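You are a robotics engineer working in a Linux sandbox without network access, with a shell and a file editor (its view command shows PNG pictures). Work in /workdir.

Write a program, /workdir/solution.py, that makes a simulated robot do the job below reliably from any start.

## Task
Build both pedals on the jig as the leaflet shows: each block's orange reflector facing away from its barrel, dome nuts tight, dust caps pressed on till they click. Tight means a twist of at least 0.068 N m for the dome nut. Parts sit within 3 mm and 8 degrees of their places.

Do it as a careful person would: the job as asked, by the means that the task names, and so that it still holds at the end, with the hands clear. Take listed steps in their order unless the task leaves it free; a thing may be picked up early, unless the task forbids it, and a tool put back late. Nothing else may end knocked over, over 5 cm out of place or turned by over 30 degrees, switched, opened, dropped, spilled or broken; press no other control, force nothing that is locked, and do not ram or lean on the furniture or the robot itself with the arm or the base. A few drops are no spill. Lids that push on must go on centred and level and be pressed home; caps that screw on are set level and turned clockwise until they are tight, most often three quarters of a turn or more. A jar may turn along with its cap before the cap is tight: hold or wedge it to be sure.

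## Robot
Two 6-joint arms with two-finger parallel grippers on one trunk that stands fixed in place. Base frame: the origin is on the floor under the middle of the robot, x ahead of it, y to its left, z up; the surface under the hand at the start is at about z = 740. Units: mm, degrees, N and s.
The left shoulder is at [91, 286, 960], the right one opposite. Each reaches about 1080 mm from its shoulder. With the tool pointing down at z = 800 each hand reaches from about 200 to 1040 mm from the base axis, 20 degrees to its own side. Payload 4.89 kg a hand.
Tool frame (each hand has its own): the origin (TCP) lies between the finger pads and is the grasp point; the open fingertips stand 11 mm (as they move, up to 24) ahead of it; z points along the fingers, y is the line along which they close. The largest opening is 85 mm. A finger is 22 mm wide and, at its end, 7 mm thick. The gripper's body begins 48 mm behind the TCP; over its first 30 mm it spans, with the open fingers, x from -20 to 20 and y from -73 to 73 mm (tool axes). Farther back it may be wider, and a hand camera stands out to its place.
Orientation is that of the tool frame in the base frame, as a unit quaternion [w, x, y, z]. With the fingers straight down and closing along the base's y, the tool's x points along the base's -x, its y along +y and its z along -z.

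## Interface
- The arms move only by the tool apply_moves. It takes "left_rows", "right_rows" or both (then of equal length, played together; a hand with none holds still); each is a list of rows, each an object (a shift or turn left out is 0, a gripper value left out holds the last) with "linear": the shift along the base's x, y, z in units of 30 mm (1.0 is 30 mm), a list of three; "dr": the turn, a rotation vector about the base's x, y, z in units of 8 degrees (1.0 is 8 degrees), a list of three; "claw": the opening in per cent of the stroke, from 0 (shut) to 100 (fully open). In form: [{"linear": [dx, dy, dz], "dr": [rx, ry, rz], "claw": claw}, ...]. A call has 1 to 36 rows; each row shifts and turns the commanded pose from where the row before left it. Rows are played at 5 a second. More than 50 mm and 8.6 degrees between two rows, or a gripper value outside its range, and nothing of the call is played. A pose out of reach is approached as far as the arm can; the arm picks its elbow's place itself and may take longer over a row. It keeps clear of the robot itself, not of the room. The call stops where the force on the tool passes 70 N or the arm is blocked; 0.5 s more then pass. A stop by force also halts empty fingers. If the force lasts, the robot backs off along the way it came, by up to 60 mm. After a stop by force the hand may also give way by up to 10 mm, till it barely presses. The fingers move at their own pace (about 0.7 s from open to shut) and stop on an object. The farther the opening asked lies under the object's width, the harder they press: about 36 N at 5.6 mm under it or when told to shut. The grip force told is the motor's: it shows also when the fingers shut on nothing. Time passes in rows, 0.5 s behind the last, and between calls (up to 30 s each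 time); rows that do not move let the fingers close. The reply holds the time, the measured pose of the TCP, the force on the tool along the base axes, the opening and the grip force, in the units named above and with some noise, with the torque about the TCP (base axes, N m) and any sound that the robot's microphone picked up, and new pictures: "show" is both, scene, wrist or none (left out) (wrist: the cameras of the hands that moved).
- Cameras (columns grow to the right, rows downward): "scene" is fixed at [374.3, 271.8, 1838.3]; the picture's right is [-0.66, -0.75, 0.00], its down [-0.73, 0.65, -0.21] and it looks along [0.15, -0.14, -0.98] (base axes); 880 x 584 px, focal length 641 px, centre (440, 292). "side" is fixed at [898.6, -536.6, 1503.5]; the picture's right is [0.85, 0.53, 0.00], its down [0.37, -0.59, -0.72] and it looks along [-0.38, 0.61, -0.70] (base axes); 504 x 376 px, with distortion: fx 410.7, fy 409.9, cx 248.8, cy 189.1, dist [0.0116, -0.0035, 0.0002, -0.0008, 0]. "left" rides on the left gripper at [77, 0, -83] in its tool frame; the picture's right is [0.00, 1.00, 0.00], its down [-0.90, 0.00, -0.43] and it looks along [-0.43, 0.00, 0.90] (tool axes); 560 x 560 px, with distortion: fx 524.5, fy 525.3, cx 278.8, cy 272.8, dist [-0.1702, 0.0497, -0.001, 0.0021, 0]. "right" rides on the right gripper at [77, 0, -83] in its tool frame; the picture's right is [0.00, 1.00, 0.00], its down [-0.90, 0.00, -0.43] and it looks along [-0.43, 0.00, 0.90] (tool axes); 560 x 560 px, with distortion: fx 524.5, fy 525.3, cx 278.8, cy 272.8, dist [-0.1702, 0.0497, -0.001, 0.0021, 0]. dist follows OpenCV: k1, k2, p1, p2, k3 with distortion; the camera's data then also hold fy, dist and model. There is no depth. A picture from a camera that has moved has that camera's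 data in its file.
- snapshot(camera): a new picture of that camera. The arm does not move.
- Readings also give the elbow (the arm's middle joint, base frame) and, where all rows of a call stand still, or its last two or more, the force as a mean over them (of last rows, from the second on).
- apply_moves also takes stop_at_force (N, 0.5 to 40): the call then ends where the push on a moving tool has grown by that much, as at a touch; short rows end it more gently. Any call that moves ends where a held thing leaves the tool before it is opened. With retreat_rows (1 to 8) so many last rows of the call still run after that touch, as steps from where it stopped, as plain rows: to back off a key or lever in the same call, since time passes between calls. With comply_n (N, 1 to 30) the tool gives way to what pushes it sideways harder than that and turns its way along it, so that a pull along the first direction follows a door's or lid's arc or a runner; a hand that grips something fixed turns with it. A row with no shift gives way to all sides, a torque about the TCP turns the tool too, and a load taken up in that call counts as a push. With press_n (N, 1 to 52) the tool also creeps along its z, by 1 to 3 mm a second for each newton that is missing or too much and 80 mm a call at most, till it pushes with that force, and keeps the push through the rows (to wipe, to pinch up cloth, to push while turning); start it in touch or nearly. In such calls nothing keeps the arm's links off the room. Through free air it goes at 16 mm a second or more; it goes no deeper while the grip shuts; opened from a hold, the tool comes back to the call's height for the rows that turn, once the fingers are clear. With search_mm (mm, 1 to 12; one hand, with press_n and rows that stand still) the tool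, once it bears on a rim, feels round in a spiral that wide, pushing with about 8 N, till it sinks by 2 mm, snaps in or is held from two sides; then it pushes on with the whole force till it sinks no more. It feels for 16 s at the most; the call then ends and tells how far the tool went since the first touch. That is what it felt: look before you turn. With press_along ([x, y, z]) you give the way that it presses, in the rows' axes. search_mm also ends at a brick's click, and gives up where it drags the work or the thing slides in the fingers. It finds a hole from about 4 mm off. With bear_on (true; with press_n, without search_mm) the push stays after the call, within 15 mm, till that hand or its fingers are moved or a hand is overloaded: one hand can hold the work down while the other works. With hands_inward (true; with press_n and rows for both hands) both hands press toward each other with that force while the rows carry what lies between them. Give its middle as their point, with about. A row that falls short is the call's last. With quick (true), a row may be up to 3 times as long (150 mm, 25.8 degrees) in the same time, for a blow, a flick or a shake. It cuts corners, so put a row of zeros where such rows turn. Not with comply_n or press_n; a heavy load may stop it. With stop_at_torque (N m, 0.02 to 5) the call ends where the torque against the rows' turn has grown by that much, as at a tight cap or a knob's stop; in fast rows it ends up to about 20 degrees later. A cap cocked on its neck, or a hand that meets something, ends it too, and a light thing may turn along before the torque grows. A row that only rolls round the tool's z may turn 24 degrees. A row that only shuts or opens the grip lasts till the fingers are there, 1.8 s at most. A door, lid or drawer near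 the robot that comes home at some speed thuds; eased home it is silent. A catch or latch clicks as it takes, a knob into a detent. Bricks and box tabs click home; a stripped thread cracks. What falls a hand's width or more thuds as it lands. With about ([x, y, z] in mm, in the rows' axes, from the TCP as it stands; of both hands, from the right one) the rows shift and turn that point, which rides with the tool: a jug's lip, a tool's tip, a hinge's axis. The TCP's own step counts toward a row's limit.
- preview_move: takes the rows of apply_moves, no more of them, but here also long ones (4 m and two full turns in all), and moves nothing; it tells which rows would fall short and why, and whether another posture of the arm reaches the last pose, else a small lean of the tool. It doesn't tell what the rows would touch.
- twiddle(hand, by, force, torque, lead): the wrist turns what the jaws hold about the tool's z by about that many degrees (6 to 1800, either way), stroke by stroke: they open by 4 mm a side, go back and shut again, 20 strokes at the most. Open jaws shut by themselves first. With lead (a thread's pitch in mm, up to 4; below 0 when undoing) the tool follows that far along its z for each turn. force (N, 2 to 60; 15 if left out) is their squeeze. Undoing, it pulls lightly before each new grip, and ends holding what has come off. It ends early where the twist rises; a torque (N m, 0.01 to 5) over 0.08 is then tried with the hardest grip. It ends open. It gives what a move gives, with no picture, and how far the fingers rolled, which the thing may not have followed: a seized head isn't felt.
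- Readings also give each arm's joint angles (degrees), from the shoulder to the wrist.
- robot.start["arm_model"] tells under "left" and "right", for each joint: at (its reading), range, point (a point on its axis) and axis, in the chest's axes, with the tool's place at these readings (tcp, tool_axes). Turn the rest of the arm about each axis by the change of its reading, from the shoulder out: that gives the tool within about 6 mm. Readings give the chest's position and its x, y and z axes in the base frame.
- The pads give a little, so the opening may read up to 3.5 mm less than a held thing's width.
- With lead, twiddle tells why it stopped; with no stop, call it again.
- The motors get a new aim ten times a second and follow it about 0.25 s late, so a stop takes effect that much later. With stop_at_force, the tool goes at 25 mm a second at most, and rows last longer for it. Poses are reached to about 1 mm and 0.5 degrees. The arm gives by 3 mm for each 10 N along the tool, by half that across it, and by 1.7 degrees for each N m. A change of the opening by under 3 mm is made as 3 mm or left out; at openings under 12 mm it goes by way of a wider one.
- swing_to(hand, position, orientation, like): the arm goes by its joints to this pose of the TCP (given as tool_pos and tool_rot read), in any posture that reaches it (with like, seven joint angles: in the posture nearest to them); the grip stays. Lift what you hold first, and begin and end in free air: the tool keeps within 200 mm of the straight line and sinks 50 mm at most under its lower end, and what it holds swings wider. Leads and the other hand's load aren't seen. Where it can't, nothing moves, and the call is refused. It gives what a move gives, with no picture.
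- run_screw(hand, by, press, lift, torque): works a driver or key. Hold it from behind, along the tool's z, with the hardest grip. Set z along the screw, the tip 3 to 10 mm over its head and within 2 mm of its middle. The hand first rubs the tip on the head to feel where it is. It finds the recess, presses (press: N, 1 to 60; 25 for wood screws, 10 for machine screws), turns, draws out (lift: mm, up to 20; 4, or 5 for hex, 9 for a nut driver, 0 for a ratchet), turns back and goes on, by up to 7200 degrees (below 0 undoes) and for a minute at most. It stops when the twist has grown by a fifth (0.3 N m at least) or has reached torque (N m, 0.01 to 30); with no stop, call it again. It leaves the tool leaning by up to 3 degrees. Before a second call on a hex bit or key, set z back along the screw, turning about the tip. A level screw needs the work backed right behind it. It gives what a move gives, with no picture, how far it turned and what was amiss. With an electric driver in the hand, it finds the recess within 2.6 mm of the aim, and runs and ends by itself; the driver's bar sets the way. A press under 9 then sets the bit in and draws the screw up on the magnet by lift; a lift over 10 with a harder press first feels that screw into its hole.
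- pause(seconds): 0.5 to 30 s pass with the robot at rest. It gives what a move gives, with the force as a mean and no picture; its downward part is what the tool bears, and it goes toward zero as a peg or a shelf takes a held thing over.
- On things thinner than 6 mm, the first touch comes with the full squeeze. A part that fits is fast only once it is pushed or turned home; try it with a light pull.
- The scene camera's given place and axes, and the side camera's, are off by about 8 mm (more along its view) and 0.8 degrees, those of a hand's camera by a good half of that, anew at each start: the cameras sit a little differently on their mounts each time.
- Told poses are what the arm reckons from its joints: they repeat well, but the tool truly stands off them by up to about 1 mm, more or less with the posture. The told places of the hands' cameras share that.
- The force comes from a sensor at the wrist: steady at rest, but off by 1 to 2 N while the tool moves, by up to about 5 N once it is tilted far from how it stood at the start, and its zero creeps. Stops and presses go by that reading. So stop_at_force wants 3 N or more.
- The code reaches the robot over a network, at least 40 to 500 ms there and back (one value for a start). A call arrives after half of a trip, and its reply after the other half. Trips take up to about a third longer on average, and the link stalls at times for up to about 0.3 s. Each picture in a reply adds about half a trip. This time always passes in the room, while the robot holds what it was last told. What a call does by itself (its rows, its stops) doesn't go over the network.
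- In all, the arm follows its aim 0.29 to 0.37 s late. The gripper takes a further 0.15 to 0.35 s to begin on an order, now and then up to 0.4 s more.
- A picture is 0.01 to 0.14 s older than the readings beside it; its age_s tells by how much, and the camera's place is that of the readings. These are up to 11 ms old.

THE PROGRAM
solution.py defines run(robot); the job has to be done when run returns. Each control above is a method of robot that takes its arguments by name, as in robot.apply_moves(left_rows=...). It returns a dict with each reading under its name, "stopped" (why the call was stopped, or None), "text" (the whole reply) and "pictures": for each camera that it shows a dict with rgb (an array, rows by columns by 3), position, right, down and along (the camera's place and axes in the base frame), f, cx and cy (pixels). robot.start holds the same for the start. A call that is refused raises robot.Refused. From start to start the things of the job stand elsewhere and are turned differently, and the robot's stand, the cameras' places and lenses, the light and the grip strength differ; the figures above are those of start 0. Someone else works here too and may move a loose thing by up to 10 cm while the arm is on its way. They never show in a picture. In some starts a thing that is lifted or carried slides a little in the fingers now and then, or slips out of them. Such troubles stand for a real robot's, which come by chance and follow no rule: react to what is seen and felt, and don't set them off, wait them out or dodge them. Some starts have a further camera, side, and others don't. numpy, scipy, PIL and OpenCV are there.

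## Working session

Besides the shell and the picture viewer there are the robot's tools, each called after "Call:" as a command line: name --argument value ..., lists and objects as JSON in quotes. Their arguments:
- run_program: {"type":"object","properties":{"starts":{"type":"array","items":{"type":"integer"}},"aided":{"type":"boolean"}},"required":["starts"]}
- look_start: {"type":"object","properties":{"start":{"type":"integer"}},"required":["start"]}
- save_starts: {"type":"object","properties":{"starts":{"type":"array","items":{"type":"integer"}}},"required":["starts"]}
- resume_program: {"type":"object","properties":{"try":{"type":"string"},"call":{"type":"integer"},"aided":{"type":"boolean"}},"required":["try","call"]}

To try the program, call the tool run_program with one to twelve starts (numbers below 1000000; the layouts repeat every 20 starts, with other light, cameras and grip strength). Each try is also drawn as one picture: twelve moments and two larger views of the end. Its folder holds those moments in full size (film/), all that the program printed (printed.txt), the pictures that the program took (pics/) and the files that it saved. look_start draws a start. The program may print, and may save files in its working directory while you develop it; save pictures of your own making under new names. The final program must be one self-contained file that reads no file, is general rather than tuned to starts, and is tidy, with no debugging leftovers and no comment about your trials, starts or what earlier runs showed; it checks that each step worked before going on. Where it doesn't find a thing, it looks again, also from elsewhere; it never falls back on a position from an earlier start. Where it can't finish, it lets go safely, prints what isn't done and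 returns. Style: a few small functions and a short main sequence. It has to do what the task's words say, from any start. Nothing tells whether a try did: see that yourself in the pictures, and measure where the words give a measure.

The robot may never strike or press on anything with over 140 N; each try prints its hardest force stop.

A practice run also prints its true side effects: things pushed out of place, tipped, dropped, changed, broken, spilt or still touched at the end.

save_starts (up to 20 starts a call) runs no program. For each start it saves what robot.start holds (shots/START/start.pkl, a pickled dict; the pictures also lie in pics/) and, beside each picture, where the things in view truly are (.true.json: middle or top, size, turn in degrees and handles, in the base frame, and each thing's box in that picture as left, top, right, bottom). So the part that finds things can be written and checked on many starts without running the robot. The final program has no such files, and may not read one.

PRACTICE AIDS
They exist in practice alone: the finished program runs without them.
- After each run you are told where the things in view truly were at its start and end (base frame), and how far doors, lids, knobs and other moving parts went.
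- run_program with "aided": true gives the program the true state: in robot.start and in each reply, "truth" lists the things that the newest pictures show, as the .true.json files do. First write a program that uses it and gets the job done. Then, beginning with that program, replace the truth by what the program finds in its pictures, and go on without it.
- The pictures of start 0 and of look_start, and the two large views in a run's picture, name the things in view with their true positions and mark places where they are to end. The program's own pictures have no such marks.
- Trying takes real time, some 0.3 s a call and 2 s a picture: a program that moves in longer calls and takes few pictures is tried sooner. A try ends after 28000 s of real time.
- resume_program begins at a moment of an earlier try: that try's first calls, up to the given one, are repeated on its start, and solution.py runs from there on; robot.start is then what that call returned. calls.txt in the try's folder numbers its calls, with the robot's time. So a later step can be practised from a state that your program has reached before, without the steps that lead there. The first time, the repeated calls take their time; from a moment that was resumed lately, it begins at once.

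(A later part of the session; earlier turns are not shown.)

```bash
cd /workdir && ls -la . src dev runs && cat src/a_geometry.py src/b_parts.py
```

```text
.:
total 60
drwxr-xr-x  8 agent agent  4096 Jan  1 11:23 .
drwxr-xr-x 22 root  root   4096 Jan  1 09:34 ..
drwxr-xr-x  2 agent agent  4096 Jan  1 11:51 dev
drwxr-xr-x  2 agent agent  4096 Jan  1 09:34 pics
drwxr-xr-x 12 agent agent  4096 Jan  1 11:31 runs
drwxr-xr-x 22 agent agent  4096 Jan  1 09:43 shots
-rw-r--r--  1 agent agent 26575 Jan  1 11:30 solution.py
drwxr-xr-x  2 agent agent  4096 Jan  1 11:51 src
drwxr-xr-x  3 agent agent  4096 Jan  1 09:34 start0

dev:
total 19092
drwxr-xr-x 2 agent agent    4096 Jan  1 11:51 .
drwxr-xr-x 8 agent agent    4096 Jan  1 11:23 ..
-rw-r--r-- 1 agent agent     256 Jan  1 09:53 F0.npy
-rw-r--r-- 1 agent agent     256 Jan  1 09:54 F1.npy
-rw-r--r-- 1 agent agent 1241718 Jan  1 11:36 a.png
-rw-r--r-- 1 agent agent 1089350 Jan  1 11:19 b.png
-rw-r--r-- 1 agent agent    2229 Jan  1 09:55 base.py
-rw-r--r-- 1 agent agent    1697 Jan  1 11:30 collect.py
-rw-r--r-- 1 agent agent    1854 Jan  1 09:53 fit1.py
-rw-r--r-- 1 agent agent    1742 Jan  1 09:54 fit2.py
-rw-r--r-- 1 agent agent    2939 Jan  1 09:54 fit3.py
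-rw-r--r-- 1 agent agent    2083 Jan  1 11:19 fit4.py
-rw-r--r-- 1 agent agent 1711299 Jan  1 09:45 leaf.png
-rw-r--r-- 1 agent agent    2099 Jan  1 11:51 lib.py
-rw-r--r-- 1 agent agent     748 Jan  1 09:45 mont.py
-rw-r--r-- 1 agent agent     861 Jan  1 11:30 rec.py
-rw-r--r-- 1 agent agent 3011764 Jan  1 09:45 sc0.png
-rw-r--r-- 1 agent agent 3019336 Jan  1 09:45 sc12.png
-rw-r--r-- 1 agent agent 3219820 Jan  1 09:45 sc16.png
-rw-r--r-- 1 agent agent 3120558 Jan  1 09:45 sc4.png
-rw-r--r-- 1 agent agent 3024767 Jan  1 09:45 sc8.png
-rw-r--r-- 1 agent agent     582 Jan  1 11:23 t1.py
-rw-r--r-- 1 agent agent    2092 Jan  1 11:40 t2.py
-rw-r--r-- 1 agent agent    1713 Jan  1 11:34 t3.py
-rw-r--r-- 1 agent agent     394 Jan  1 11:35 t4.py
-rw-r--r-- 1 agent agent    2229 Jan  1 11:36 t5.py
-rw-r--r-- 1 agent agent     650 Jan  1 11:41 t6.py
-rw-r--r-- 1 agent agent    1315 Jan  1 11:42 t7.py
-rw-r--r-- 1 agent agent    1729 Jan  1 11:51 t8.py
-rw-r--r-- 1 agent agent    6100 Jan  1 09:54 vis.py

runs:
total 48
drwxr-xr-x 12 agent agent 4096 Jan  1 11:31 .
drwxr-xr-x  8 agent agent 4096 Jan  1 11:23 ..
drwxr-xr-x  4 agent agent 4096 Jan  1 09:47 002_start0
drwxr-xr-x  4 agent agent 4096 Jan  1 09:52 003_start0
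drwxr-xr-x  4 agent agent 4096 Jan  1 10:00 004_start0
drwxr-xr-x  4 agent agent 4096 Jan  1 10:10 005_start0
drwxr-xr-x  4 agent agent 4096 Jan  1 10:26 006_start0
drwxr-xr-x  4 agent agent 4096 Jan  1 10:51 007_start0
drwxr-xr-x  4 agent agent 4096 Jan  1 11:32 008_start1
drwxr-xr-x  4 agent agent 4096 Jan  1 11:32 008_start12
drwxr-xr-x  4 agent agent 4096 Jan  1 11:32 008_start17
drwxr-xr-x  4 agent agent 4096 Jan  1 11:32 008_start6

src:
total 68
drwxr-xr-x 2 agent agent  4096 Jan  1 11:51 .
drwxr-xr-x 8 agent agent  4096 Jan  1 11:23 ..
-rw-r--r-- 1 agent agent  7198 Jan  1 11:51 a_geometry.py
-rw-r--r-- 1 agent agent  4574 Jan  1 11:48 b_parts.py
-rw-r--r-- 1 agent agent 13246 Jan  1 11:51 c_vision.py
-rw-r--r-- 1 agent agent  7660 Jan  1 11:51 d_arm.py
-rw-r--r-- 1 agent agent  7598 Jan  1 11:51 e_bench.py
-rw-r--r-- 1 agent agent 10916 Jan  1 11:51 f_hands.py
"""Builds two pedals on the jig, step by step as the leaflet shows.

Every part is found by matching the edges of its model to the hand cameras' pictures. A part is
measured again in the fingers, lowered on to its spindle or rod by feel, and checked by eye.
Lengths are in mm and angles in degrees; a pose is a 4 x 4 matrix, in the base frame unless said.
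"""
from dataclasses import dataclass, field
from functools import lru_cache
from itertools import islice, product

import cv2
import numpy as np
from numpy.linalg import inv, norm
from scipy.optimize import least_squares
from scipy.spatial import ConvexHull
from scipy.spatial.transform import Rotation


class Trouble(Exception):
    """A step did not work; it is tried again after a fresh look."""


# ---------------------------------------------------------------- poses

def frame(x=0.0, y=0.0, z=0.0, yaw=0.0, pitch=0.0, roll=0.0):
    pose = np.eye(4)
    pose[:3, 3] = x, y, z
    if yaw or pitch or roll:
        pose[:3, :3] = Rotation.from_euler("ZYX", [yaw, pitch, roll], degrees=True).as_matrix()
    return pose


def unpack(pose):
    """The six numbers that frame() would make this pose from."""
    r = pose[:3, :3]
    angles = np.arctan2([r[1, 0], -r[2, 0], r[2, 1]], [r[0, 0], np.hypot(r[0, 0], r[1, 0]), r[2, 2]])
    return np.r_[pose[:3, 3], np.degrees(angles)]


def put(pose, points):
    return np.asarray(points) @ pose[:3, :3].T + pose[:3, 3]


def raised(pose, by):
    return frame(z=by) @ pose


def grid(xs, ys=(0.0,), zs=(0.0,)):
    return np.array(list(product(xs, ys, zs)), float)


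def span(half, step):
    return np.arange(-half, half + step / 2, step)


def wrap(angle, period=360.0):
    return (angle + period / 2) % period - period / 2


DOWN = np.diag([-1.0, 1.0, -1.0, 1.0])  # the tool pointing down, its camera toward the robot
UP = np.array([0.0, 0.0, 1.0])


# ---------------------------------------------------------------- models

def ring(radius, z, x=0.0, y=0.0, n=24):
    a = np.arange(n) * 2 * np.pi / n
    return np.c_[x + radius * np.cos(a), y + radius * np.sin(a), np.full(n, float(z))]


def lathe(profile, x=0.0, y=0.0, n=24):
    """Corners of a round solid with this profile of (radius, height)."""
    return np.vstack([ring(radius, z, x, y, n) for radius, z in profile])


def slab(size_x, size_y, bottom, top, x=0.0, y=0.0, fillet=0.0):
    """Corners of a box, its upright edges rounded."""
    cores = grid([x - size_x / 2 + fillet, x + size_x / 2 - fillet],
                 [y - size_y / 2 + fillet, y + size_y / 2 - fillet], [bottom, top])
    return np.vstack([core + ring(fillet, 0, n=16 if fillet else 1) for core in cores])


class Shape:
    """Convex solids, and loops (corners, facing) drawn on them, sampled along their edges."""

    def __init__(self, solids, loops=(), step=3.0):
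        self.corners = np.vstack(solids)
        self.centre = (self.corners.min(0) + self.corners.max(0)) / 2
        self.solids, edges = [], []
        for corners in solids:
            hull = ConvexHull(corners)
            self.solids.append((np.unique(hull.equations.round(5), axis=0), hull.min_bound, hull.max_bound))
            normals = hull.equations[:, :3]
            for i, k in product(range(len(normals)), range(3)):
                j, ends = hull.neighbors[i, k], corners[hull.simplices[i, [k - 1, k - 2]]]
                if i < j and normals[i] @ normals[j] < 0.9999:
                    edges.append((*ends, normals[i], normals[j], normals[i] @ normals[j] < 0.55))
        for corners, facing in loops:
            edges += [(a, b, facing, facing, True) for a, b in zip(corners, np.roll(corners, 1, 0))]
        rows = []
        for a, b, *faces, sharp in edges:
            n = int(np.ceil(norm(b - a) / step))
            rows += [np.r_[a + (b - a) * (i + 0.5) / n, (b - a) / n, *faces, sharp] for i in range(n)]
        self.points, self.strokes, self.face_a, self.face_b, sharp = np.hsplit(np.array(rows), [3, 6, 9, 12])
        self.sharp = sharp[:, 0] > 0

    def hides(self, eye, points):
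        """Which of the points this shape hides from the eye."""
        hidden = np.zeros(len(points), bool)
        low, high = np.minimum(points.min(0), eye), np.maximum(points.max(0), eye)
        for planes, solid_low, solid_high in self.solids:
            if (solid_low < high).all() and (solid_high > low).all() and (planes[:, :3] @ eye > -planes[:, 3]).any():
                a, b = (p @ planes[:, :3].T + planes[:, 3] + 0.2 for p in (points, eye))
                t = a / np.where(a == b, 1e-9, a - b)
                hidden |= np.where(a > b, t, 0).max(1).clip(0) < np.where(a <= b, t, 1).min(1).clip(None, 1)
        return hidden

    def outline(self, eye):
        """Indices of the edge points that show as edges from the eye."""
        a, b = (((eye - self.points) * face).sum(1) > 0 for face in (self.face_a, self.face_b))
        shown = np.flatnonzero((a ^ b) | (a & b & self.sharp))
        return shown[~self.hides(eye, self.points[shown])]

    def distance(self, points, far):
        """How near the points come to the shape (below 0: inside), up to far."""
        for planes, low, high in self.solids:
            near = points[((points > low - far) & (points < high + far)).all(1)]
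            if len(near):
                far = min(far, (near @ planes[:, :3].T + planes[:, 3]).max(1).min())
        return far


@dataclass(eq=False)
class Thing:
    shape: Shape
    pose: np.ndarray
    kind: "Kind" = None

    @property
    def centre(self):
        return put(self.pose, self.shape.centre)

    def moved(self, motion):
        return Thing(self.shape, motion @ self.pose, self.kind)


def clearance(thing, others, far=20.0):
    """The least distance between a thing and any of the others, up to far."""
    for other in others:
        relative = inv(other.pose) @ thing.pose
        corners = put(relative, thing.shape.corners)
        if ((corners.min(0) < other.shape.corners.max(0) + far).all()
                and (corners.max(0) > other.shape.corners.min(0) - far).all()):
            far = other.shape.distance(np.vstack([corners, put(relative, thing.shape.points)]), far)
            far = thing.shape.distance(put(inv(relative), other.shape.points), far)
    return far


def fingertip(gap):
    """How far the fingertips stand ahead of the TCP at this opening."""
    return np.sqrt(57.15 ** 2 - (gap / 2 - 6) ** 2) - 33.15


@lru_cache(None)
def gripper(gap):
    """The hand and wrist in the tool frame, at this opening."""
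    tip, half = fingertip(gap), gap / 2
    solids = [slab(40, 84, -104, -48), lathe([(39, -190), (39, -103)], n=8), lathe([(62, -300), (62, -190)], n=8),
              slab(26, 34, -120, -83, -46), slab(34, 32, -118, -85, 84)]
    for side in (-1, 1):
        pad = np.vstack([slab(22, 7, tip - 38, tip - 3, 0, half + 3.5), slab(16, 7, tip - 3, tip, 0, half + 3.5)])
        links = np.vstack([slab(30, 30, tip - 50, tip - 38, 0, half + 17), slab(38, 64, -90, -70, 0, 42)])
        solids += [s * [1, side, 1] for s in (pad, slab(15, 6, tip - 38, tip - 6, 0, half + 10), links)]
    return Shape(solids, step=6)


def hand_at(tool, gap):
    return Thing(gripper(round(gap)), tool)




# ---------------------------------------------------------------- the kit

TABLE_HEIGHT, BOARD_THICKNESS = 740.0, 14.0
BOARD_SIZE, BOARD_MIDDLE = np.array([326.0, 810.0]), np.array([-37.0, 0.0])
JIG_TOP, SPINDLE_Y, SPINDLE_TOP = 32.0, 75.0, 141.0
ROD_Y, ROD_TOP = 31.0, 134.5
SPINDLE = [(5.5, 36), (5.5, SPINDLE_TOP - 4), (2.8, SPINDLE_TOP)]
JIG = Thing(Shape([slab(60.4, 250, 27, JIG_TOP)]
                  + [lathe(p, 0, y) for y in (-SPINDLE_Y, SPINDLE_Y) for p in (SPINDLE, [(9, 30), (9, 39.5)])]
                  + [slab(7, 10.5, 30, 52.5, x, y) for x in (-17.7, 17.7) for y in (-102.8, 102.8)], step=4), frame())
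PLINTH = Thing(Shape([slab(89.5, 259, 0, 29)], step=6), frame())
RESTS = Thing(Shape([solid * [1, side, 1] for side in (-1, 1) for solid in (
    *(slab(50, 8, 0, 8, x, y) for x, y in ((-80, 208), (-80, 242), (80, 205), (80, 255))),
    *(slab(9.5, 39, 0, 8, x, 78) for x in (-51.3, 51.3)), slab(39, 7, 0, 8, 0, 137),
    *(lathe([(r, 0), (r, h)], x, y, 8) for r, h, x, y in (
        (9, 7, -125, 70), (4.5, 16, -125, 70), (4.5, 8, -150, 200), (4.5, 8, -150, 260),
        (2.5, 15, 0, 200), (2.5, 15, 0, 265), (5, 22, 80, 340))))], step=4), frame())
GROUND = Thing(Shape([slab(*BOARD_SIZE, -40, 0, *BOARD_MIDDLE), slab(3000, 3000, -60, -BOARD_THICKNESS)], step=200), frame())
LEAFLET = Thing(Shape([np.vstack([slab(150, 421, -15, -14, 220), slab(4, 421, 243, 244, 290)])], step=8), frame())
SUPPORTS = (JIG_TOP, (0, 0), (70, 255)), (0.0, BOARD_MIDDLE, BOARD_SIZE), (-BOARD_THICKNESS, (30, 0), (760, 1300))


def support(x, y, margin=0.0):
    """The height of the jig, the board or the table at this spot."""
    return next((level for level, middle, size in SUPPORTS
                 if (abs(np.subtract((x, y), middle)) < np.divide(size, 2) + margin).all()), -BOARD_THICKNESS)


@dataclass(eq=False)
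class Kind:
    """A kind of part. Its frame lies in the middle of its underside; the jaws close along its y."""
    name: str
    shape: Shape
    paint: str  # its colour, see View.paint
    width: float  # between the jaws
    grip: float  # height of the fingertips on it
    period: float  # the turn after which it is gripped the same; 0 for a round part
    seat: float  # height of its underside in the finished pedal
    offsets: tuple = (0,)  # its places along the pedal, from the spindle; those off the middle are on a rod
    early: float = 0.0  # how far above its seat the hand lets go of it
    rests: tuple = ()  # where it waits on the left half of the board, as (x, y, z, yaw)
    lying: tuple = ()  # its other stable attitudes, as (pitch, roll)
    plain: float = 0.5  # the least match at which it counts as seen


ROD = [(3, 2), (3, 86), (1.6, 87.5)]
BARREL_END = [(11, 0), (11, 11), (8, 21)]
DOME = [(4.8, 5)] + [(4.8 * np.cos(a), 8.2 + 4.8 * np.sin(a)) for a in np.radians([0, 22, 44, 66, 85])]
REFLECTOR = grid([12.5], span(4, 4), np.linspace(14, 58, 8))


def holes(height, *circles):
    """The rims of upright holes (radius, x) through a part."""
    return [(ring(radius, z, x), UP if z else -UP) for z in (0, height) for radius, x in circles]


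BEARING = Kind("bearing", Shape([lathe([(12, 0), (12, 7)], n=32)], holes(7, (5.8, 0))),
               "brass", 24, 0.0, 0, 39.5, early=38, rests=((-125, 70, 7, 0),))
INNER = Kind("inner plate", Shape([slab(26, 88, 0, 4, fillet=7)] + [lathe(ROD, 0, y, 12) for y in (-ROD_Y, ROD_Y)],
                                  holes(4, (6.1, 0))),
             "steel", 68, 71.0, 180, 47.0, rests=((80, 230, 8, 0),), lying=((97, 0),))
BARREL = Kind("barrel", Shape([lathe(BARREL_END), lathe([(9, 5), (9, 67)]), lathe([(r, 72 - z) for r, z in BARREL_END])],
                              holes(72, (6, 0))),
              "steel", 22, 55.0, 0, 51.0, lying=((90, 0),))
BLOCK = Kind("block", Shape([slab(24, 24.5, 0, 72, fillet=1.5)], holes(72, (3.5, 0))),
             "black", 24.5, 52.0, 90, 51.0, (ROD_Y, -ROD_Y), lying=((90, 0),))
OUTER = Kind("outer plate", Shape([slab(88, 26, 0, 4, fillet=7)], holes(4, (6.1, 0), (3.5, ROD_Y), (3.5, -ROD_Y))),
             "steel", 26, -0.5, 180, 123.0, rests=((-80, 225, 8, 90),))
NUT = Kind("dome nut", Shape([lathe([(5.77, 0), (5.77, 7)], n=6), lathe(DOME)], step=1.5),
           "steel", 10, 1.3, 60, 127.0, (ROD_Y, -ROD_Y), early=5, rests=((-150, 200, 8, 0), (-150, 260, 8, 0)),
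           lying=((90, 90),), plain=0.25)
CAP = Kind("dust cap", Shape([lathe([(10.4, 0), (10.4, 13.7), (7.8, 17)], n=32)]),
           "blue", 21, 5.0, 0, 127.5, early=2, lying=((90, 0), (180, 0)))
STEPS = (BEARING, INNER, BARREL, BLOCK, OUTER, NUT, CAP)
```

```bash
cd /workdir && cat src/c_vision.py
```

```text
# ---------------------------------------------------------------- seeing

class View:
    """A picture with its camera's pose, and the things known to stand in front of the camera."""

    def __init__(self, picture, pose, covers=()):
        self.pose, self.covers = pose, list(covers)
        self.focal = np.array([picture["f"], picture.get("fy", picture["f"])])
        self.middle = np.array([picture["cx"], picture["cy"]])
        self.dist = np.array(picture.get("dist", np.zeros(5)), float)
        self.image = cv2.GaussianBlur(np.asarray(picture["rgb"], np.float32), (0, 0), 0.8)
        self.size = np.array(self.image.shape[1::-1])
        self.tone = 12 * np.sqrt(self.image + 10)  # lifts the faint edges on dark rubber
        self.maps = {}

    @property
    def eye(self):
        return self.pose[:3, 3]

    def pixels(self, points):
        q = put(inv(self.pose), points)
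        x, y = np.moveaxis(q[..., :2] / q[..., 2:].clip(1e-3), -1, 0)
        k1, k2, p1, p2, k3 = self.dist
        r = (x * x + y * y).clip(0, 1.2)
        scale = 1 + r * (k1 + r * (k2 + r * k3))
        return np.stack([x * scale + 2 * p1 * x * y + p2 * (r + 2 * x * x),
                         y * scale + 2 * p2 * x * y + p1 * (r + 2 * y * y)], -1) * self.focal + self.middle

    def inside(self, pixels):
        return ((pixels > 2) & (pixels < self.size - 3)).all(-1)

    def shows(self, points, others=()):
        """Which of the points are in the picture, with nothing in front of them."""
        shown = self.inside(self.pixels(points))
        for cover in [*self.covers, *others]:
            if shown.any():
                back = inv(cover.pose)
                shown[shown] = ~cover.shape.hides(put(back, self.eye), put(back, points[shown]))
        return shown

    def paint(self, name):
        """Where the picture has this colour, from 0 to 1."""
        if name not in self.maps:
            smooth = cv2.GaussianBlur(self.image, (0, 0), 1.0)
            r, g, b = np.moveaxis(np.log(smooth + 8), -1, 0)
            level = np.log(np.percentile(smooth.max(2), 70) + 8)
            margins = {
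                "green": lambda: [g - r - 0.17, g - b + 0.08],
                "blue": lambda: [b - g - 0.3, b - r - 0.5],
                "brass": lambda: [g - b - 0.45, 0.45 - (r - g)],
                "orange": lambda: [r - b - 0.7, r - g - 0.25],
                "black": lambda: [level - 0.3 - np.maximum(r, g), 0.2 - abs(g - r), 0.45 - abs(b - g)],
                "steel": lambda: [0.3 - (g - r), 0.35 - (r - b), 0.3 - (b - g), g - level + 0.7],
            }[name]()
            self.maps[name] = (np.min(margins, 0) * 8 + 0.5).clip(0, 1).astype(np.float32)
        return self.maps[name]

    def grain(self, blur):
        if blur not in self.maps:
            self.maps[blur] = grain_of(self.tone, blur)
        return self.maps[blur]

    def edges(self, thing, others=()):
        """The thing's visible edge points, their normals in the picture, their lengths there, and their share."""
        shown = thing.shape.outline(put(inv(thing.pose), self.eye))
        points = put(thing.pose, thing.shape.points[shown])
        strokes = self.pixels(points + 0.1 * thing.shape.strokes[shown] @ thing.pose[:3, :3].T) - self.pixels(points)
        lengths = norm(strokes, axis=1) + 1e-9
        free = self.shows(points, others)
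        normals = strokes[:, ::-1] * [1, -1] / lengths[:, None]
        return points[free], normals[free], 10 * lengths[free], free.mean()

    def nearest_edges(self, points, normals, reach):
        """The picture's edge next to each point, along its normal, and that edge's strength."""
        steps = span(reach + 1, 0.5)
        pixels = self.pixels(points)
        profile = sample(self.tone, pixels[:, None] + steps[:, None] * normals[:, None])
        slope = norm(profile[:, 2:] - profile[:, :-2], axis=2)
        before, here, after, steps = slope[:, :-2], slope[:, 1:-1], slope[:, 2:], steps[2:-2]
        peaks = np.sqrt(here) * (here >= before) * (here >= after) * np.exp(-0.5 * (steps / reach) ** 2)
        best = np.arange(len(points)), peaks.argmax(1)
        bend = np.minimum(before[best] - 2 * here[best] + after[best], -1e-6)
        offset = steps[best[1]] + 0.25 * ((before[best] - after[best]) / bend).clip(-1, 1)
        return pixels + offset[:, None] * normals, (here[best] / 7).clip(0, 1) ** 2 * (peaks[best] > 0)


def camera_pose(picture):
    pose = frame(*picture["position"])
    pose[:3, :3] = Rotation.from_matrix(np.array([picture[k] for k in ("right", "down", "along")]).T).as_matrix()
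    return pose


def sample(image, pixels):
    pixels = np.ascontiguousarray(pixels, np.float32)
    return cv2.remap(image, pixels if pixels.ndim == 3 else pixels[None], None, cv2.INTER_LINEAR,
                     borderMode=cv2.BORDER_REPLICATE)


def grain_of(image, blur):
    """Strength and direction of the edges, as the cosine and sine of the doubled angle."""
    dx, dy = (cv2.Sobel(image, -1, *order, scale=1 / 8) for order in ((1, 0), (0, 1)))
    xx, yy, xy = (cv2.GaussianBlur(cv2.transform(a * b, np.ones((1, 3))), (0, 0), blur)
                  for a, b in ((dx, dx), (dy, dy), (dx, dy)))
    return np.dstack([xx - yy, 2 * xy]) / (xx + yy + 3 + 3 * np.median((xx + yy)[::4, ::4]))[..., None]


def doubled(normals):
    return np.c_[normals[:, 0] ** 2 - normals[:, 1] ** 2, 2 * normals[:, 0] * normals[:, 1]]


def match(thing, views, others=(), shifts=np.zeros((1, 3)), blur=0.7):
    """How well the thing's edges agree with the pictures' (up to 1), for each shift of it."""
    total, length, seen = np.zeros(len(shifts)), 1e-9, 0.0
    for view in views:
        points, normals, lengths, share = view.edges(thing, others)
        if share:
            grain = sample(view.grain(blur), view.pixels(points + shifts[:, None]))
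            total += (grain * doubled(normals) * lengths[:, None]).sum((1, 2))
            length, seen = length + lengths.sum(), seen + share
    return total / length * min(1.0, seen / 0.4)


def painted(points, paints, views, others=()):
    """The share of these colours at the points, and how many of them were seen."""
    seen = [np.max([sample(view.paint(name), view.pixels(points))[0] for name in paints], 0)[view.shows(points, others)]
            for view in views]
    seen = np.concatenate([[], *seen])
    return seen.sum() / max(len(seen), 1), len(seen)


def scan(thing, poses, shifts, views, others=(), blur=1.2):
    """The best match among the poses, each tried at all the shifts."""
    found = []
    for pose in poses:
        scores = match(Thing(thing.shape, pose), views, others, shifts, blur)
        found.append((scores.max(), frame(*shifts[scores.argmax()]) @ pose))
    return Thing(thing.shape, max(found, key=lambda entry: entry[0])[1], thing.kind)


def refine(things, views, slack, others=(), axes=np.eye(4), reaches=(4, 3, 2, 1.5)):
    """Moves the things as one, to fit the edges. slack: how freely they shift along and turn about the axes."""
    pivot = frame(*things[0].centre)
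    pivot[:3, :3] = axes[:3, :3]
    slack, state = np.array(slack, float), np.zeros(6)

    def motion(amounts):
        x, y, z, roll, pitch, yaw = amounts * slack
        return pivot @ frame(x, y, z, yaw, pitch, roll) @ inv(pivot)

    def misses(amounts):
        moved = motion(amounts)
        return np.concatenate([((view.pixels(put(moved, points)) - found) * normals).sum(1)
                               for view, points, normals, found, _ in pairs])

    for reach in reaches:
        group, pairs = [thing.moved(motion(state)) for thing in things], []
        for view, thing in product(views, group):
            points, normals, lengths, _ = view.edges(thing, [*others, *(t for t in group if t is not thing)])
            if len(points):
                found, strength = view.nearest_edges(points, normals, reach)
                pairs.append((view, put(inv(motion(state)), points), normals, found, strength * lengths / 8))
        if not pairs:
            break
        miss, step = misses(state), np.zeros(6)
        slopes = np.array([(misses(state + 0.01 * e) - miss) / 0.01 for e in np.eye(6)]).T
        for _ in range(4):
            weights = np.concatenate([pair[4] for pair in pairs]) / (1 + (3 * (miss + slopes @ step) / reach) ** 2)
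            step = -np.linalg.solve(slopes.T @ (slopes * weights[:, None]) + np.eye(6), slopes.T @ (weights * miss) + state)
        state += step
    return [thing.moved(motion(state)) for thing in things]


def find_board(pictures):
    """The kit's rough pose in the base frame, from the green of its board."""
    views = [View(picture, camera_pose(picture)) for picture in pictures]
    xs, ys = np.arange(100, 1400, 5.0), np.arange(-900, 900, 5.0)
    ground = grid(xs, ys, [TABLE_HEIGHT + BOARD_THICKNESS]).reshape(len(xs), len(ys), 3)
    green = sum(sample(view.paint("green") - 0.25, view.pixels(ground)) * view.inside(view.pixels(ground)) for view in views)
    found = []
    for yaw in span(60, 1.5):
        local = put(frame(yaw=-yaw), grid(span(450, 5), span(450, 5))).reshape(181, 181, 3)
        cover = cv2.filter2D(green, -1, (abs(local[..., :2]) < BOARD_SIZE / 2).all(2).astype(np.float32),
                             borderType=cv2.BORDER_CONSTANT)
        found.append((cover.max() * 25 / BOARD_SIZE.prod(), ground.reshape(-1, 3)[cover.argmax()], yaw))
    share, middle, yaw = max(found, key=lambda entry: entry[0])
    if share < 0.25:
        raise Trouble("the board is not in sight")
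    return frame(*middle, yaw) @ frame(*-BOARD_MIDDLE)


def resting(kind, attitude):
    """The part in this attitude on the plane z = 0, its middle over the origin."""
    pose = frame(0, 0, 0, 0, *attitude)
    return frame(*-put(pose, kind.shape.centre)[:2], -put(pose, kind.shape.corners)[:, 2].min()) @ pose


def plan_grain(views, plane, fineness):
    """The views' edges, laid on a level grid of points and averaged, on a finer grid."""
    def fine(values):
        return cv2.resize(values.astype(np.float32), None, fx=fineness, fy=fineness)

    grain, weight = 0.0, 0.3
    for view in views:
        pixels = view.pixels(plane)
        nearness = fine(view.inside(pixels) * (300 / norm(plane - view.eye, axis=2)) ** 2)[..., None]
        grain, weight = grain + grain_of(sample(view.tone, fine(pixels)), 0.8) * nearness, weight + nearness
    return grain / weight


def likely_places(kind, attitude, views, cell=1.25):
    """The poses, best first, at which the part's outline from above shows on the table, the board or the jig."""
    pose = resting(kind, attitude)
    shown = kind.shape.outline(put(inv(pose), 1e5 * UP))
    points, strokes = put(pose, kind.shape.points[shown]), kind.shape.strokes[shown] @ pose[:3, :3].T
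    points, strokes = (rows[norm(strokes[:, :2], axis=1) > 2 * abs(strokes[:, 2])] for rows in (points, strokes))
    lengths, reach = norm(strokes, axis=1)[:, None], int(norm(points[:, :2], axis=1).max() / cell) + 2
    found = []
    for level, middle, size in SUPPORTS:
        plane = grid(*(m + span(s / 2 + 15, 4 * cell) for m, s in zip(middle, size)), [level + np.median(points[:, 2])])
        grain = plan_grain(views, plane.reshape(len(set(plane[:, 0])), -1, 3), 4)
        best = yaws = np.zeros(grain.shape[:2], np.float32)
        for yaw in np.arange(0, 360 if attitude[0] % 180 else kind.period or 1, 7.5):
            turn, kernel = frame(yaw=yaw), np.zeros((2 * reach + 1, 2 * reach + 1, 2), np.float32)
            cells = (put(turn, points) / cell + reach + 0.5).astype(int)
            np.add.at(kernel, (cells[:, 0], cells[:, 1]), doubled(put(turn, strokes) * [1, -1, 0] / lengths) * lengths)
            score = sum(cv2.filter2D(grain[..., k], -1, kernel[..., k]) for k in (0, 1)) / lengths.sum()
            best, yaws = np.maximum(best, score), np.where(score > best, yaw, yaws)
        for i, j in np.argwhere((best == cv2.dilate(best, np.ones((15, 15), np.uint8))) & (best > 0.15)):
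            x, y = plane[0, :2] + cell * np.array([i - 1.5, j - 1.5])
            if support(x, y, 0) == level or support(x, y, 5) == level:
                found.append((best[i, j], frame(x, y, level, yaws[i, j]) @ pose))
    return [pose for _, pose in sorted(found, key=lambda entry: -entry[0])]


def colouring(thing, views, others=()):
    """The share of the part that has its proper colour."""
    shape, paint = thing.shape, thing.kind.paint
    points = put(thing.pose, shape.centre + (shape.points[::3] - shape.centre) * (0.9 if paint == "steel" else 0.7))
    return painted(points, (paint, "orange") if thing.kind is BLOCK else (paint,), views, others)[0]


def belief(thing, views, others=()):
    return match(thing, views, others)[0] * min(1.0, colouring(thing, views, others) / 0.6)


def settle(thing, views, others, within=3.0, slack=(3, 3, 0.5, 0.5, 0.5, 5)):
    """The part at the pose nearby that fits the views best."""
    turns = span(within * 2, 6) if thing.kind.period or abs(thing.pose[2, 2]) < 0.7 else [0]
    poses = [frame(*thing.centre, turn) @ frame(*-thing.centre) @ thing.pose for turn in turns]
    thing = scan(thing, poses, grid(span(within, 1), span(within, 1)), views, others)
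    return refine([thing], views, slack, others)[0]
```

```bash
cd /workdir && cat src/d_arm.py src/e_bench.py
```

```text
# ---------------------------------------------------------------- moving

CRUISE = SPINDLE_TOP + 25  # nothing on the bench but the leaflet is this high


class Arm:
    """One arm: its latest readings, its moves and its camera."""
    STROKE, WRIST, KNUCKLE, SIDESTEP, LENGTH = 85.0, 242.0, 100.0, 133.8, 817.0

    def __init__(self, robot, name, kit):
        self.robot, self.name, self.side = robot, name, 1 if name == "left" else -1
        self.kit = kit  # the kit's pose in the base frame, as this arm reckons it
        self.base = np.add(robot.start["chest position"], robot.start["arm_model"][name]["point"][0])
        self.reply, self.heard = robot.start, ""
        self.mount = inv(self.sight(robot.start)) @ camera_pose(robot.start["pictures"][name])

    def read(self, name):
        return np.array(self.reply[f"{self.name}_{name}"], float)

    @property
    def gap(self):
        return float(self.read("finger_gap"))

    @property
    def tool(self):
        return self.tool_in(self.reply)

    def tool_in(self, reply):
        pose = frame(*reply[f"{self.name}_tool_pos"])
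        pose[:3, :3] = Rotation.from_quat(np.roll(reply[f"{self.name}_tool_rot"], -1)).as_matrix()
        return inv(self.kit) @ pose

    def sight(self, reply):
        """The TCP with the told axes of the camera, which are finer than those of the tool."""
        pose = camera_pose(reply["pictures"][self.name])
        pose[:3, 3] = reply[f"{self.name}_tool_pos"]
        return pose

    def posture(self, tool):
        """For this pose of the tool: the arm's spare length, and the twist of its last joint."""
        tool = self.kit @ tool
        wrist = tool[:3, 3] - self.WRIST * tool[:3, 2] - self.base
        heading = np.arctan2(wrist[1], wrist[0]) + self.side * np.arcsin(min(1, self.SIDESTEP / norm(wrist[:2])))
        across = np.array([-np.sin(heading), np.cos(heading), 0])
        ahead = np.cross(tool[:3, 2], across)
        forearm_end = wrist + self.side * self.SIDESTEP * across - self.KNUCKLE * ahead / norm(ahead)
        return self.LENGTH - norm(forearm_end), -np.degrees(np.arctan2(*across @ tool[:3, :2]))

    def reaches(self, *tools):
        return all(spare > 12 and abs(twist) < 160 for spare, twist in map(self.posture, tools))

    def drawn_in(self, tool):
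        """The nearest pose to this one that the arm reaches."""
        tool = tool @ frame(yaw=self.posture(tool)[1] - np.clip(self.posture(tool)[1], -150, 150))
        inward = put(inv(self.kit), self.base)[:2] - tool[:2, 3]
        while self.posture(tool)[0] < 20:
            tool = frame(*10 * inward / norm(inward)) @ tool
        return tool

    def rows(self, start, end, step, turn):
        """Rows from one pose to another, the wrist turning the way that it can."""
        twist = self.posture(end)[1] - self.posture(start)[1]
        if abs(twist) > 100:
            halfway = frame(*(end - start)[:3, 3] / 2) @ start @ frame(yaw=-twist / 2)
            return self.rows(start, halfway, step, turn) + self.rows(halfway, end, step, turn)
        start, end = self.kit @ start, self.kit @ end
        shift = (end - start)[:3, 3]
        spin = Rotation.from_matrix(end[:3, :3] @ start[:3, :3].T).as_rotvec(degrees=True)
        n = int(np.ceil(max(norm(shift) / step, norm(spin) / turn) - 1e-6))
        return [{"linear": list(shift / n / 30), "dr": list(spin / n / 8)} for _ in range(n)]

    def play(self, rows, **options):
        """Plays the rows; returns why they were stopped, if they were."""
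        for i in range(0, max(len(rows), 1), 36):
            self.reply = self.robot.apply_moves(**{f"{self.name}_rows": rows[i:i + 36] or [{}]}, **options)
            self.heard += str(self.reply.get("heard", ""))
            if self.reply["stopped"]:
                break
        return self.reply["stopped"]

    def move(self, *poses, step=45.0):
        """Moves through free air."""
        starts = (self.tool, *poses)
        stopped = self.play([row for a, b in zip(starts, poses) for row in self.rows(a, b, step, 8.0)])
        if stopped:
            raise Trouble(stopped)

    def feel(self, pose, step=5.0, force=5.0):
        """Moves gently; true if something was touched on the way."""
        return bool(self.play(self.rows(self.tool, pose, step, 8.0), stop_at_force=force))

    def travel(self, target, hanging=30.0):
        """Moves over the spindles and in front of the leaflet; hanging: how far hand or load reach below the TCP."""
        over = [self.drawn_in(raised(pose, max(0.0, CRUISE + hanging - pose[2, 3]))) for pose in (self.tool, target)]
        front = [frame(x=min(0.0, 125 - pose[0, 3])) @ pose for pose in over]
        self.move(over[0], *front, over[1], target)

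    def jaws(self, gap):
        if abs(gap - self.gap) > 1:
            self.play([{"claw": 100 * min(gap, self.STROKE) / self.STROKE}])

    def holds(self, kind):
        return abs(self.gap - kind.width) < 2.5 and self.read("gripper_force") > 8

    def view(self, reply):
        hand = hand_at(self.tool_in(reply), reply[f"{self.name}_finger_gap"])
        return View(reply["pictures"][self.name], inv(self.kit) @ self.sight(reply) @ self.mount, [hand])

    def look(self, pose=None):
        if pose is not None:
            self.travel(self.drawn_in(pose))
        self.play([], show="wrist")
        return self.view(self.reply)

    def park(self):
        aside = inv(self.kit) @ frame(330, self.side * 520, self.kit[2, 3] + 300) @ DOWN
        if norm((self.tool - aside)[:3, 3]) > 20:
            self.travel(aside)


def aim(target, at, yaw=0.0, pitch=0.0):
    """The pose of the tool that has the target at this point of the tool frame."""
    return frame(*target, yaw, pitch) @ DOWN @ frame(*-np.array(at, float))


def calibrate(arm):
    """Finds how the camera truly sits on the hand, from all-round views of an outer plate."""
    def fitted(plate, view, within):
        plate = scan(plate, [plate.pose], grid(span(within, 2), span(within, 2)), [view], blur=2.0)
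        return refine([plate], [view], (10, 10, 10, 3, 3, 5), reaches=(6, 4, 3, 2, 1.5, 1.5))[0]

    def misses(state):
        for view, sight in zip(views, sights):
            view.pose = sight @ arm.mount @ frame(*state[:6])
        return np.ravel([view.pixels(put(plate.pose @ frame(*state[6:]), OUTER.shape.corners)) for view in views]) - seen

    side, (x, y, z, _) = arm.side, OUTER.rests[0]
    view = arm.look(aim((x, side * y, z), (-40, 0, 270)))
    plates = [fitted(Thing(OUTER.shape, pose, OUTER), view, 4) for pose in likely_places(OUTER, (0, 0), [view])[:5]]
    plate = max(plates, key=lambda plate: belief(plate, [view]), default=None)
    if not plate or belief(plate, [view]) < 0.65:
        raise Trouble("no outer plate in sight")
    shots = [(view, plate)]
    for at, yaw, pitch in (((-40, 0, 125), 0, -28), ((0, 0, 125), 0, 28), ((0, 40, 130), -80, 0), ((-60, -70, 240), -80, 0),
                           ((-90, 60, 240), 110, 0), ((0, -40, 130), 110, 0)):
        arm.move(arm.drawn_in(aim(plate.centre, at, side * yaw, pitch)))
        view = arm.look()
        shots.append((view, fitted(plate, view, 20)))
    views, plates = zip(*[(view, plate) for view, plate in shots if belief(plate, [view]) > 0.6])
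    sights = [view.pose @ inv(arm.mount) for view in views]
    seen = np.ravel([view.pixels(put(plate.pose, OUTER.shape.corners)) for view, plate in zip(views, plates)])
    fit = least_squares(misses, np.zeros(10), loss="soft_l1", f_scale=0.5)
    if len(views) < 6 or fit.fun.std() > 1.5:
        raise Trouble("the views of the outer plate disagree")
    arm.mount = arm.mount @ frame(*fit.x[:6])


# ---------------------------------------------------------------- knowing where things are

@dataclass(eq=False)
class Pedal:
    pose: np.ndarray  # under its spindle, turned as its inner plate is
    parts: list = field(default_factory=list)

    def place(self, kind, offset):
        """The pose that a part has in this pedal; a block's reflector faces outward."""
        return self.pose @ frame(0, offset, kind.seat, {OUTER: 90, BLOCK: 90 * np.sign(offset)}.get(kind, 0))

    def measure(self, views, others):
        """Finds the spindle and the pedal's turn about it anew."""
        jig, = refine([JIG.moved(frame(*self.pose[:2, 3] - self.spindle))], views, (1, 1, 0, 0, 0, 0), [*others, *self.parts])
        self.shift(frame(*jig.pose[:2, 3] + self.spindle - self.pose[:2, 3]))
        if len(self.parts) > 1:
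            parts = refine(self.parts, views, (0.4, 0.4, 0, 0, 0, 3), others, reaches=(8, 6, 4, 3, 2, 1.5))
            self.shift(parts[0].pose @ inv(self.parts[0].pose))

    @property
    def spindle(self):
        return np.array([0.0, SPINDLE_Y * np.sign(self.pose[1, 3])])

    def shift(self, motion):
        for thing in (self, *self.parts):
            thing.pose = motion @ thing.pose


class Bench:
    """The arms, the loose parts as last seen, and the pedals as far as they are built."""

    def __init__(self, robot):
        kit = find_board(robot.start["pictures"].values())
        self.arms = [Arm(robot, name, kit) for name in ("left", "right")]
        self.pedals = [Pedal(frame(y=y)) for y in (SPINDLE_Y, -SPINDLE_Y)]
        self.leaflet, self.loose = LEAFLET, []
        self.lost_at = None  # where the part that is missing was last
        self.bumps = []  # tool poses at which the hand met something unforeseen

    def things(self, *but):
        fitted = [part for pedal in self.pedals for part in pedal.parts]
        return [thing for thing in (JIG, PLINTH, RESTS, self.leaflet, *self.loose, *fitted) if thing not in but]

    def missing(self, kind):
        return 2 * len(kind.offsets) - sum(thing.kind is kind for thing in self.things())

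    def use(self, arm):
        """Gives this arm the bench to itself."""
        self.arms[arm is self.arms[0]].park()
        return arm

    def nearest_arm(self, point):
        return self.use(max(self.arms, key=lambda arm: arm.posture(frame(*point[:2], 250) @ DOWN)[0]))

    def overview(self, arm):
        """Pictures of the arm's half of the board, with the readings."""
        replies = []
        for x, y, yaw in ((-100, 90, 0), (-100, 290, 0), (-100, 470, 0), (0, 420, -80), (40, 380, 0), (0, 200, 80)):
            arm.look(frame(x, arm.side * y, 260, arm.side * yaw) @ DOWN)
            replies.append(arm.reply)
        return replies

    def survey(self):
        """Calibrates each arm against the kit, then finds the leaflet and all the parts."""
        views = []
        for arm in self.arms:
            self.use(arm).jaws(arm.STROKE)
            calibrate(arm)
            replies = self.overview(arm)
            near = [arm.view(reply) for reply in replies]
            rests = scan(RESTS, [frame(yaw=yaw) for yaw in (-1.5, 0, 1.5)], grid(span(24, 2), span(24, 2), span(6, 6)),
                         near[:2], blur=2.0)
            rests, _ = refine([rests, JIG.moved(rests.pose)], near, (5, 5, 5, 0, 0, 1), reaches=(6, 4, 3, 2, 1.5))
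            if match(JIG.moved(rests.pose), near) < 0.3:
                raise Trouble("the jig is not in sight")
            arm.kit = arm.kit @ rests.pose
            views += [arm.view(reply) for reply in replies]
        self.leaflet = scan(LEAFLET, [frame(y=y) for y in span(150, 50)], grid(span(16, 2), span(24, 2)), views, blur=2.0)
        self.loose = []
        for kind in STEPS:
            for (x, y, z, yaw), side in product(kind.rests, (1, -1)):
                part = settle(Thing(kind.shape, frame(x, side * y, z, yaw), kind), views, self.things(), 1)
                if belief(part, views, self.things()) > kind.plain:
                    self.loose.append(part)
        for kind in STEPS:
            self.detect(kind, views)

    def detect(self, kind, views):
        """Notes the parts of this kind that are missing and show in the views."""
        def free(part):
            pegged = kind in (BLOCK, BARREL) and part.pose[2, 2] > 0.9
            return clearance(part, self.things(RESTS if pegged else None), 0) > -3

        found, others = [], self.things()
        for attitude in ((0, 0), *kind.lying):
            if sum(score > 0.65 for score, _ in found) < self.missing(kind):
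                parts = (Thing(kind.shape, pose, kind) for pose in likely_places(kind, attitude, views)[:150])
                parts = islice((part for part in parts if free(part) and colouring(part, views, others) > 0.4), 10)
                found += [(belief(part, views, others), part) for part in (settle(p, views, others) for p in parts)]
        for score, part in sorted(found, key=lambda entry: -entry[0]):
            if score > kind.plain and self.missing(kind) and free(part):
                self.loose.append(part)

    def views_round(self, point, yaws=(0, 120, -120)):
        """Views of a point from several sides, taken as they are asked for."""
        arm = self.nearest_arm(point)
        arm.jaws(arm.STROKE)
        for yaw in yaws:
            yield arm.look(aim((*point[:2], 0), (-45, 0, 210), yaw))

    def find(self, kind):
        """The loose parts of this kind; if one is missing, it is looked for where it was, then everywhere."""
        if self.missing(kind) and self.lost_at is not None:
            self.detect(kind, list(self.views_round(self.lost_at)))
        self.lost_at = None
        if not any(part.kind is kind for part in self.loose):
            views = []
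            for arm in self.arms:
                self.use(arm).jaws(arm.STROKE)
                views += [arm.view(reply) for reply in self.overview(arm)]
                views += [arm.look(frame(x, arm.side * y, 260) @ DOWN) for x, y in ((-260, 120), (-260, 380), (-60, 600))]
            self.detect(kind, views)
        return [part for part in self.loose if part.kind is kind]

    def lose(self, part, why):
        self.loose.remove(part)
        self.lost_at = part.centre
        raise Trouble(f"the {part.kind.name} {why}")

    def recheck(self, part, views):
        """Measures a loose part again."""
        others = self.things(part)
        seen = settle(part, views, others, 6)
        if belief(seen, views, others) < 0.8 * part.kind.plain:
            self.lose(part, "is not where it was")
        part.pose = seen.pose

    def face_reflector(self, block):
        """Turns the block's frame so that its x points out of the reflector."""
        views, faces = [], [block.pose @ frame(yaw=yaw) for yaw in (0, 90, 180, 270)]
        for view in self.views_round(block.centre, (0, 120, -120, 60, -60, 180)):
            views.append(view)
            self.recheck(block, views)
            faces = [block.pose @ frame(yaw=yaw) for yaw in (0, 90, 180, 270)]
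            looks = [painted(put(face, REFLECTOR), ("orange",), [v for v in views if put(inv(face), v.eye)[0] > 45], self.things())
                     for face in faces]
            shown = [face for face, (share, count) in zip(faces, looks) if count >= 6 and share > 0.5]
            unseen = [face for face, (share, count) in zip(faces, looks) if count < 10]
            if len(shown or unseen) == 1:
                block.pose = (shown or unseen)[0]
                return
        raise Trouble("the block's reflector does not show")
```

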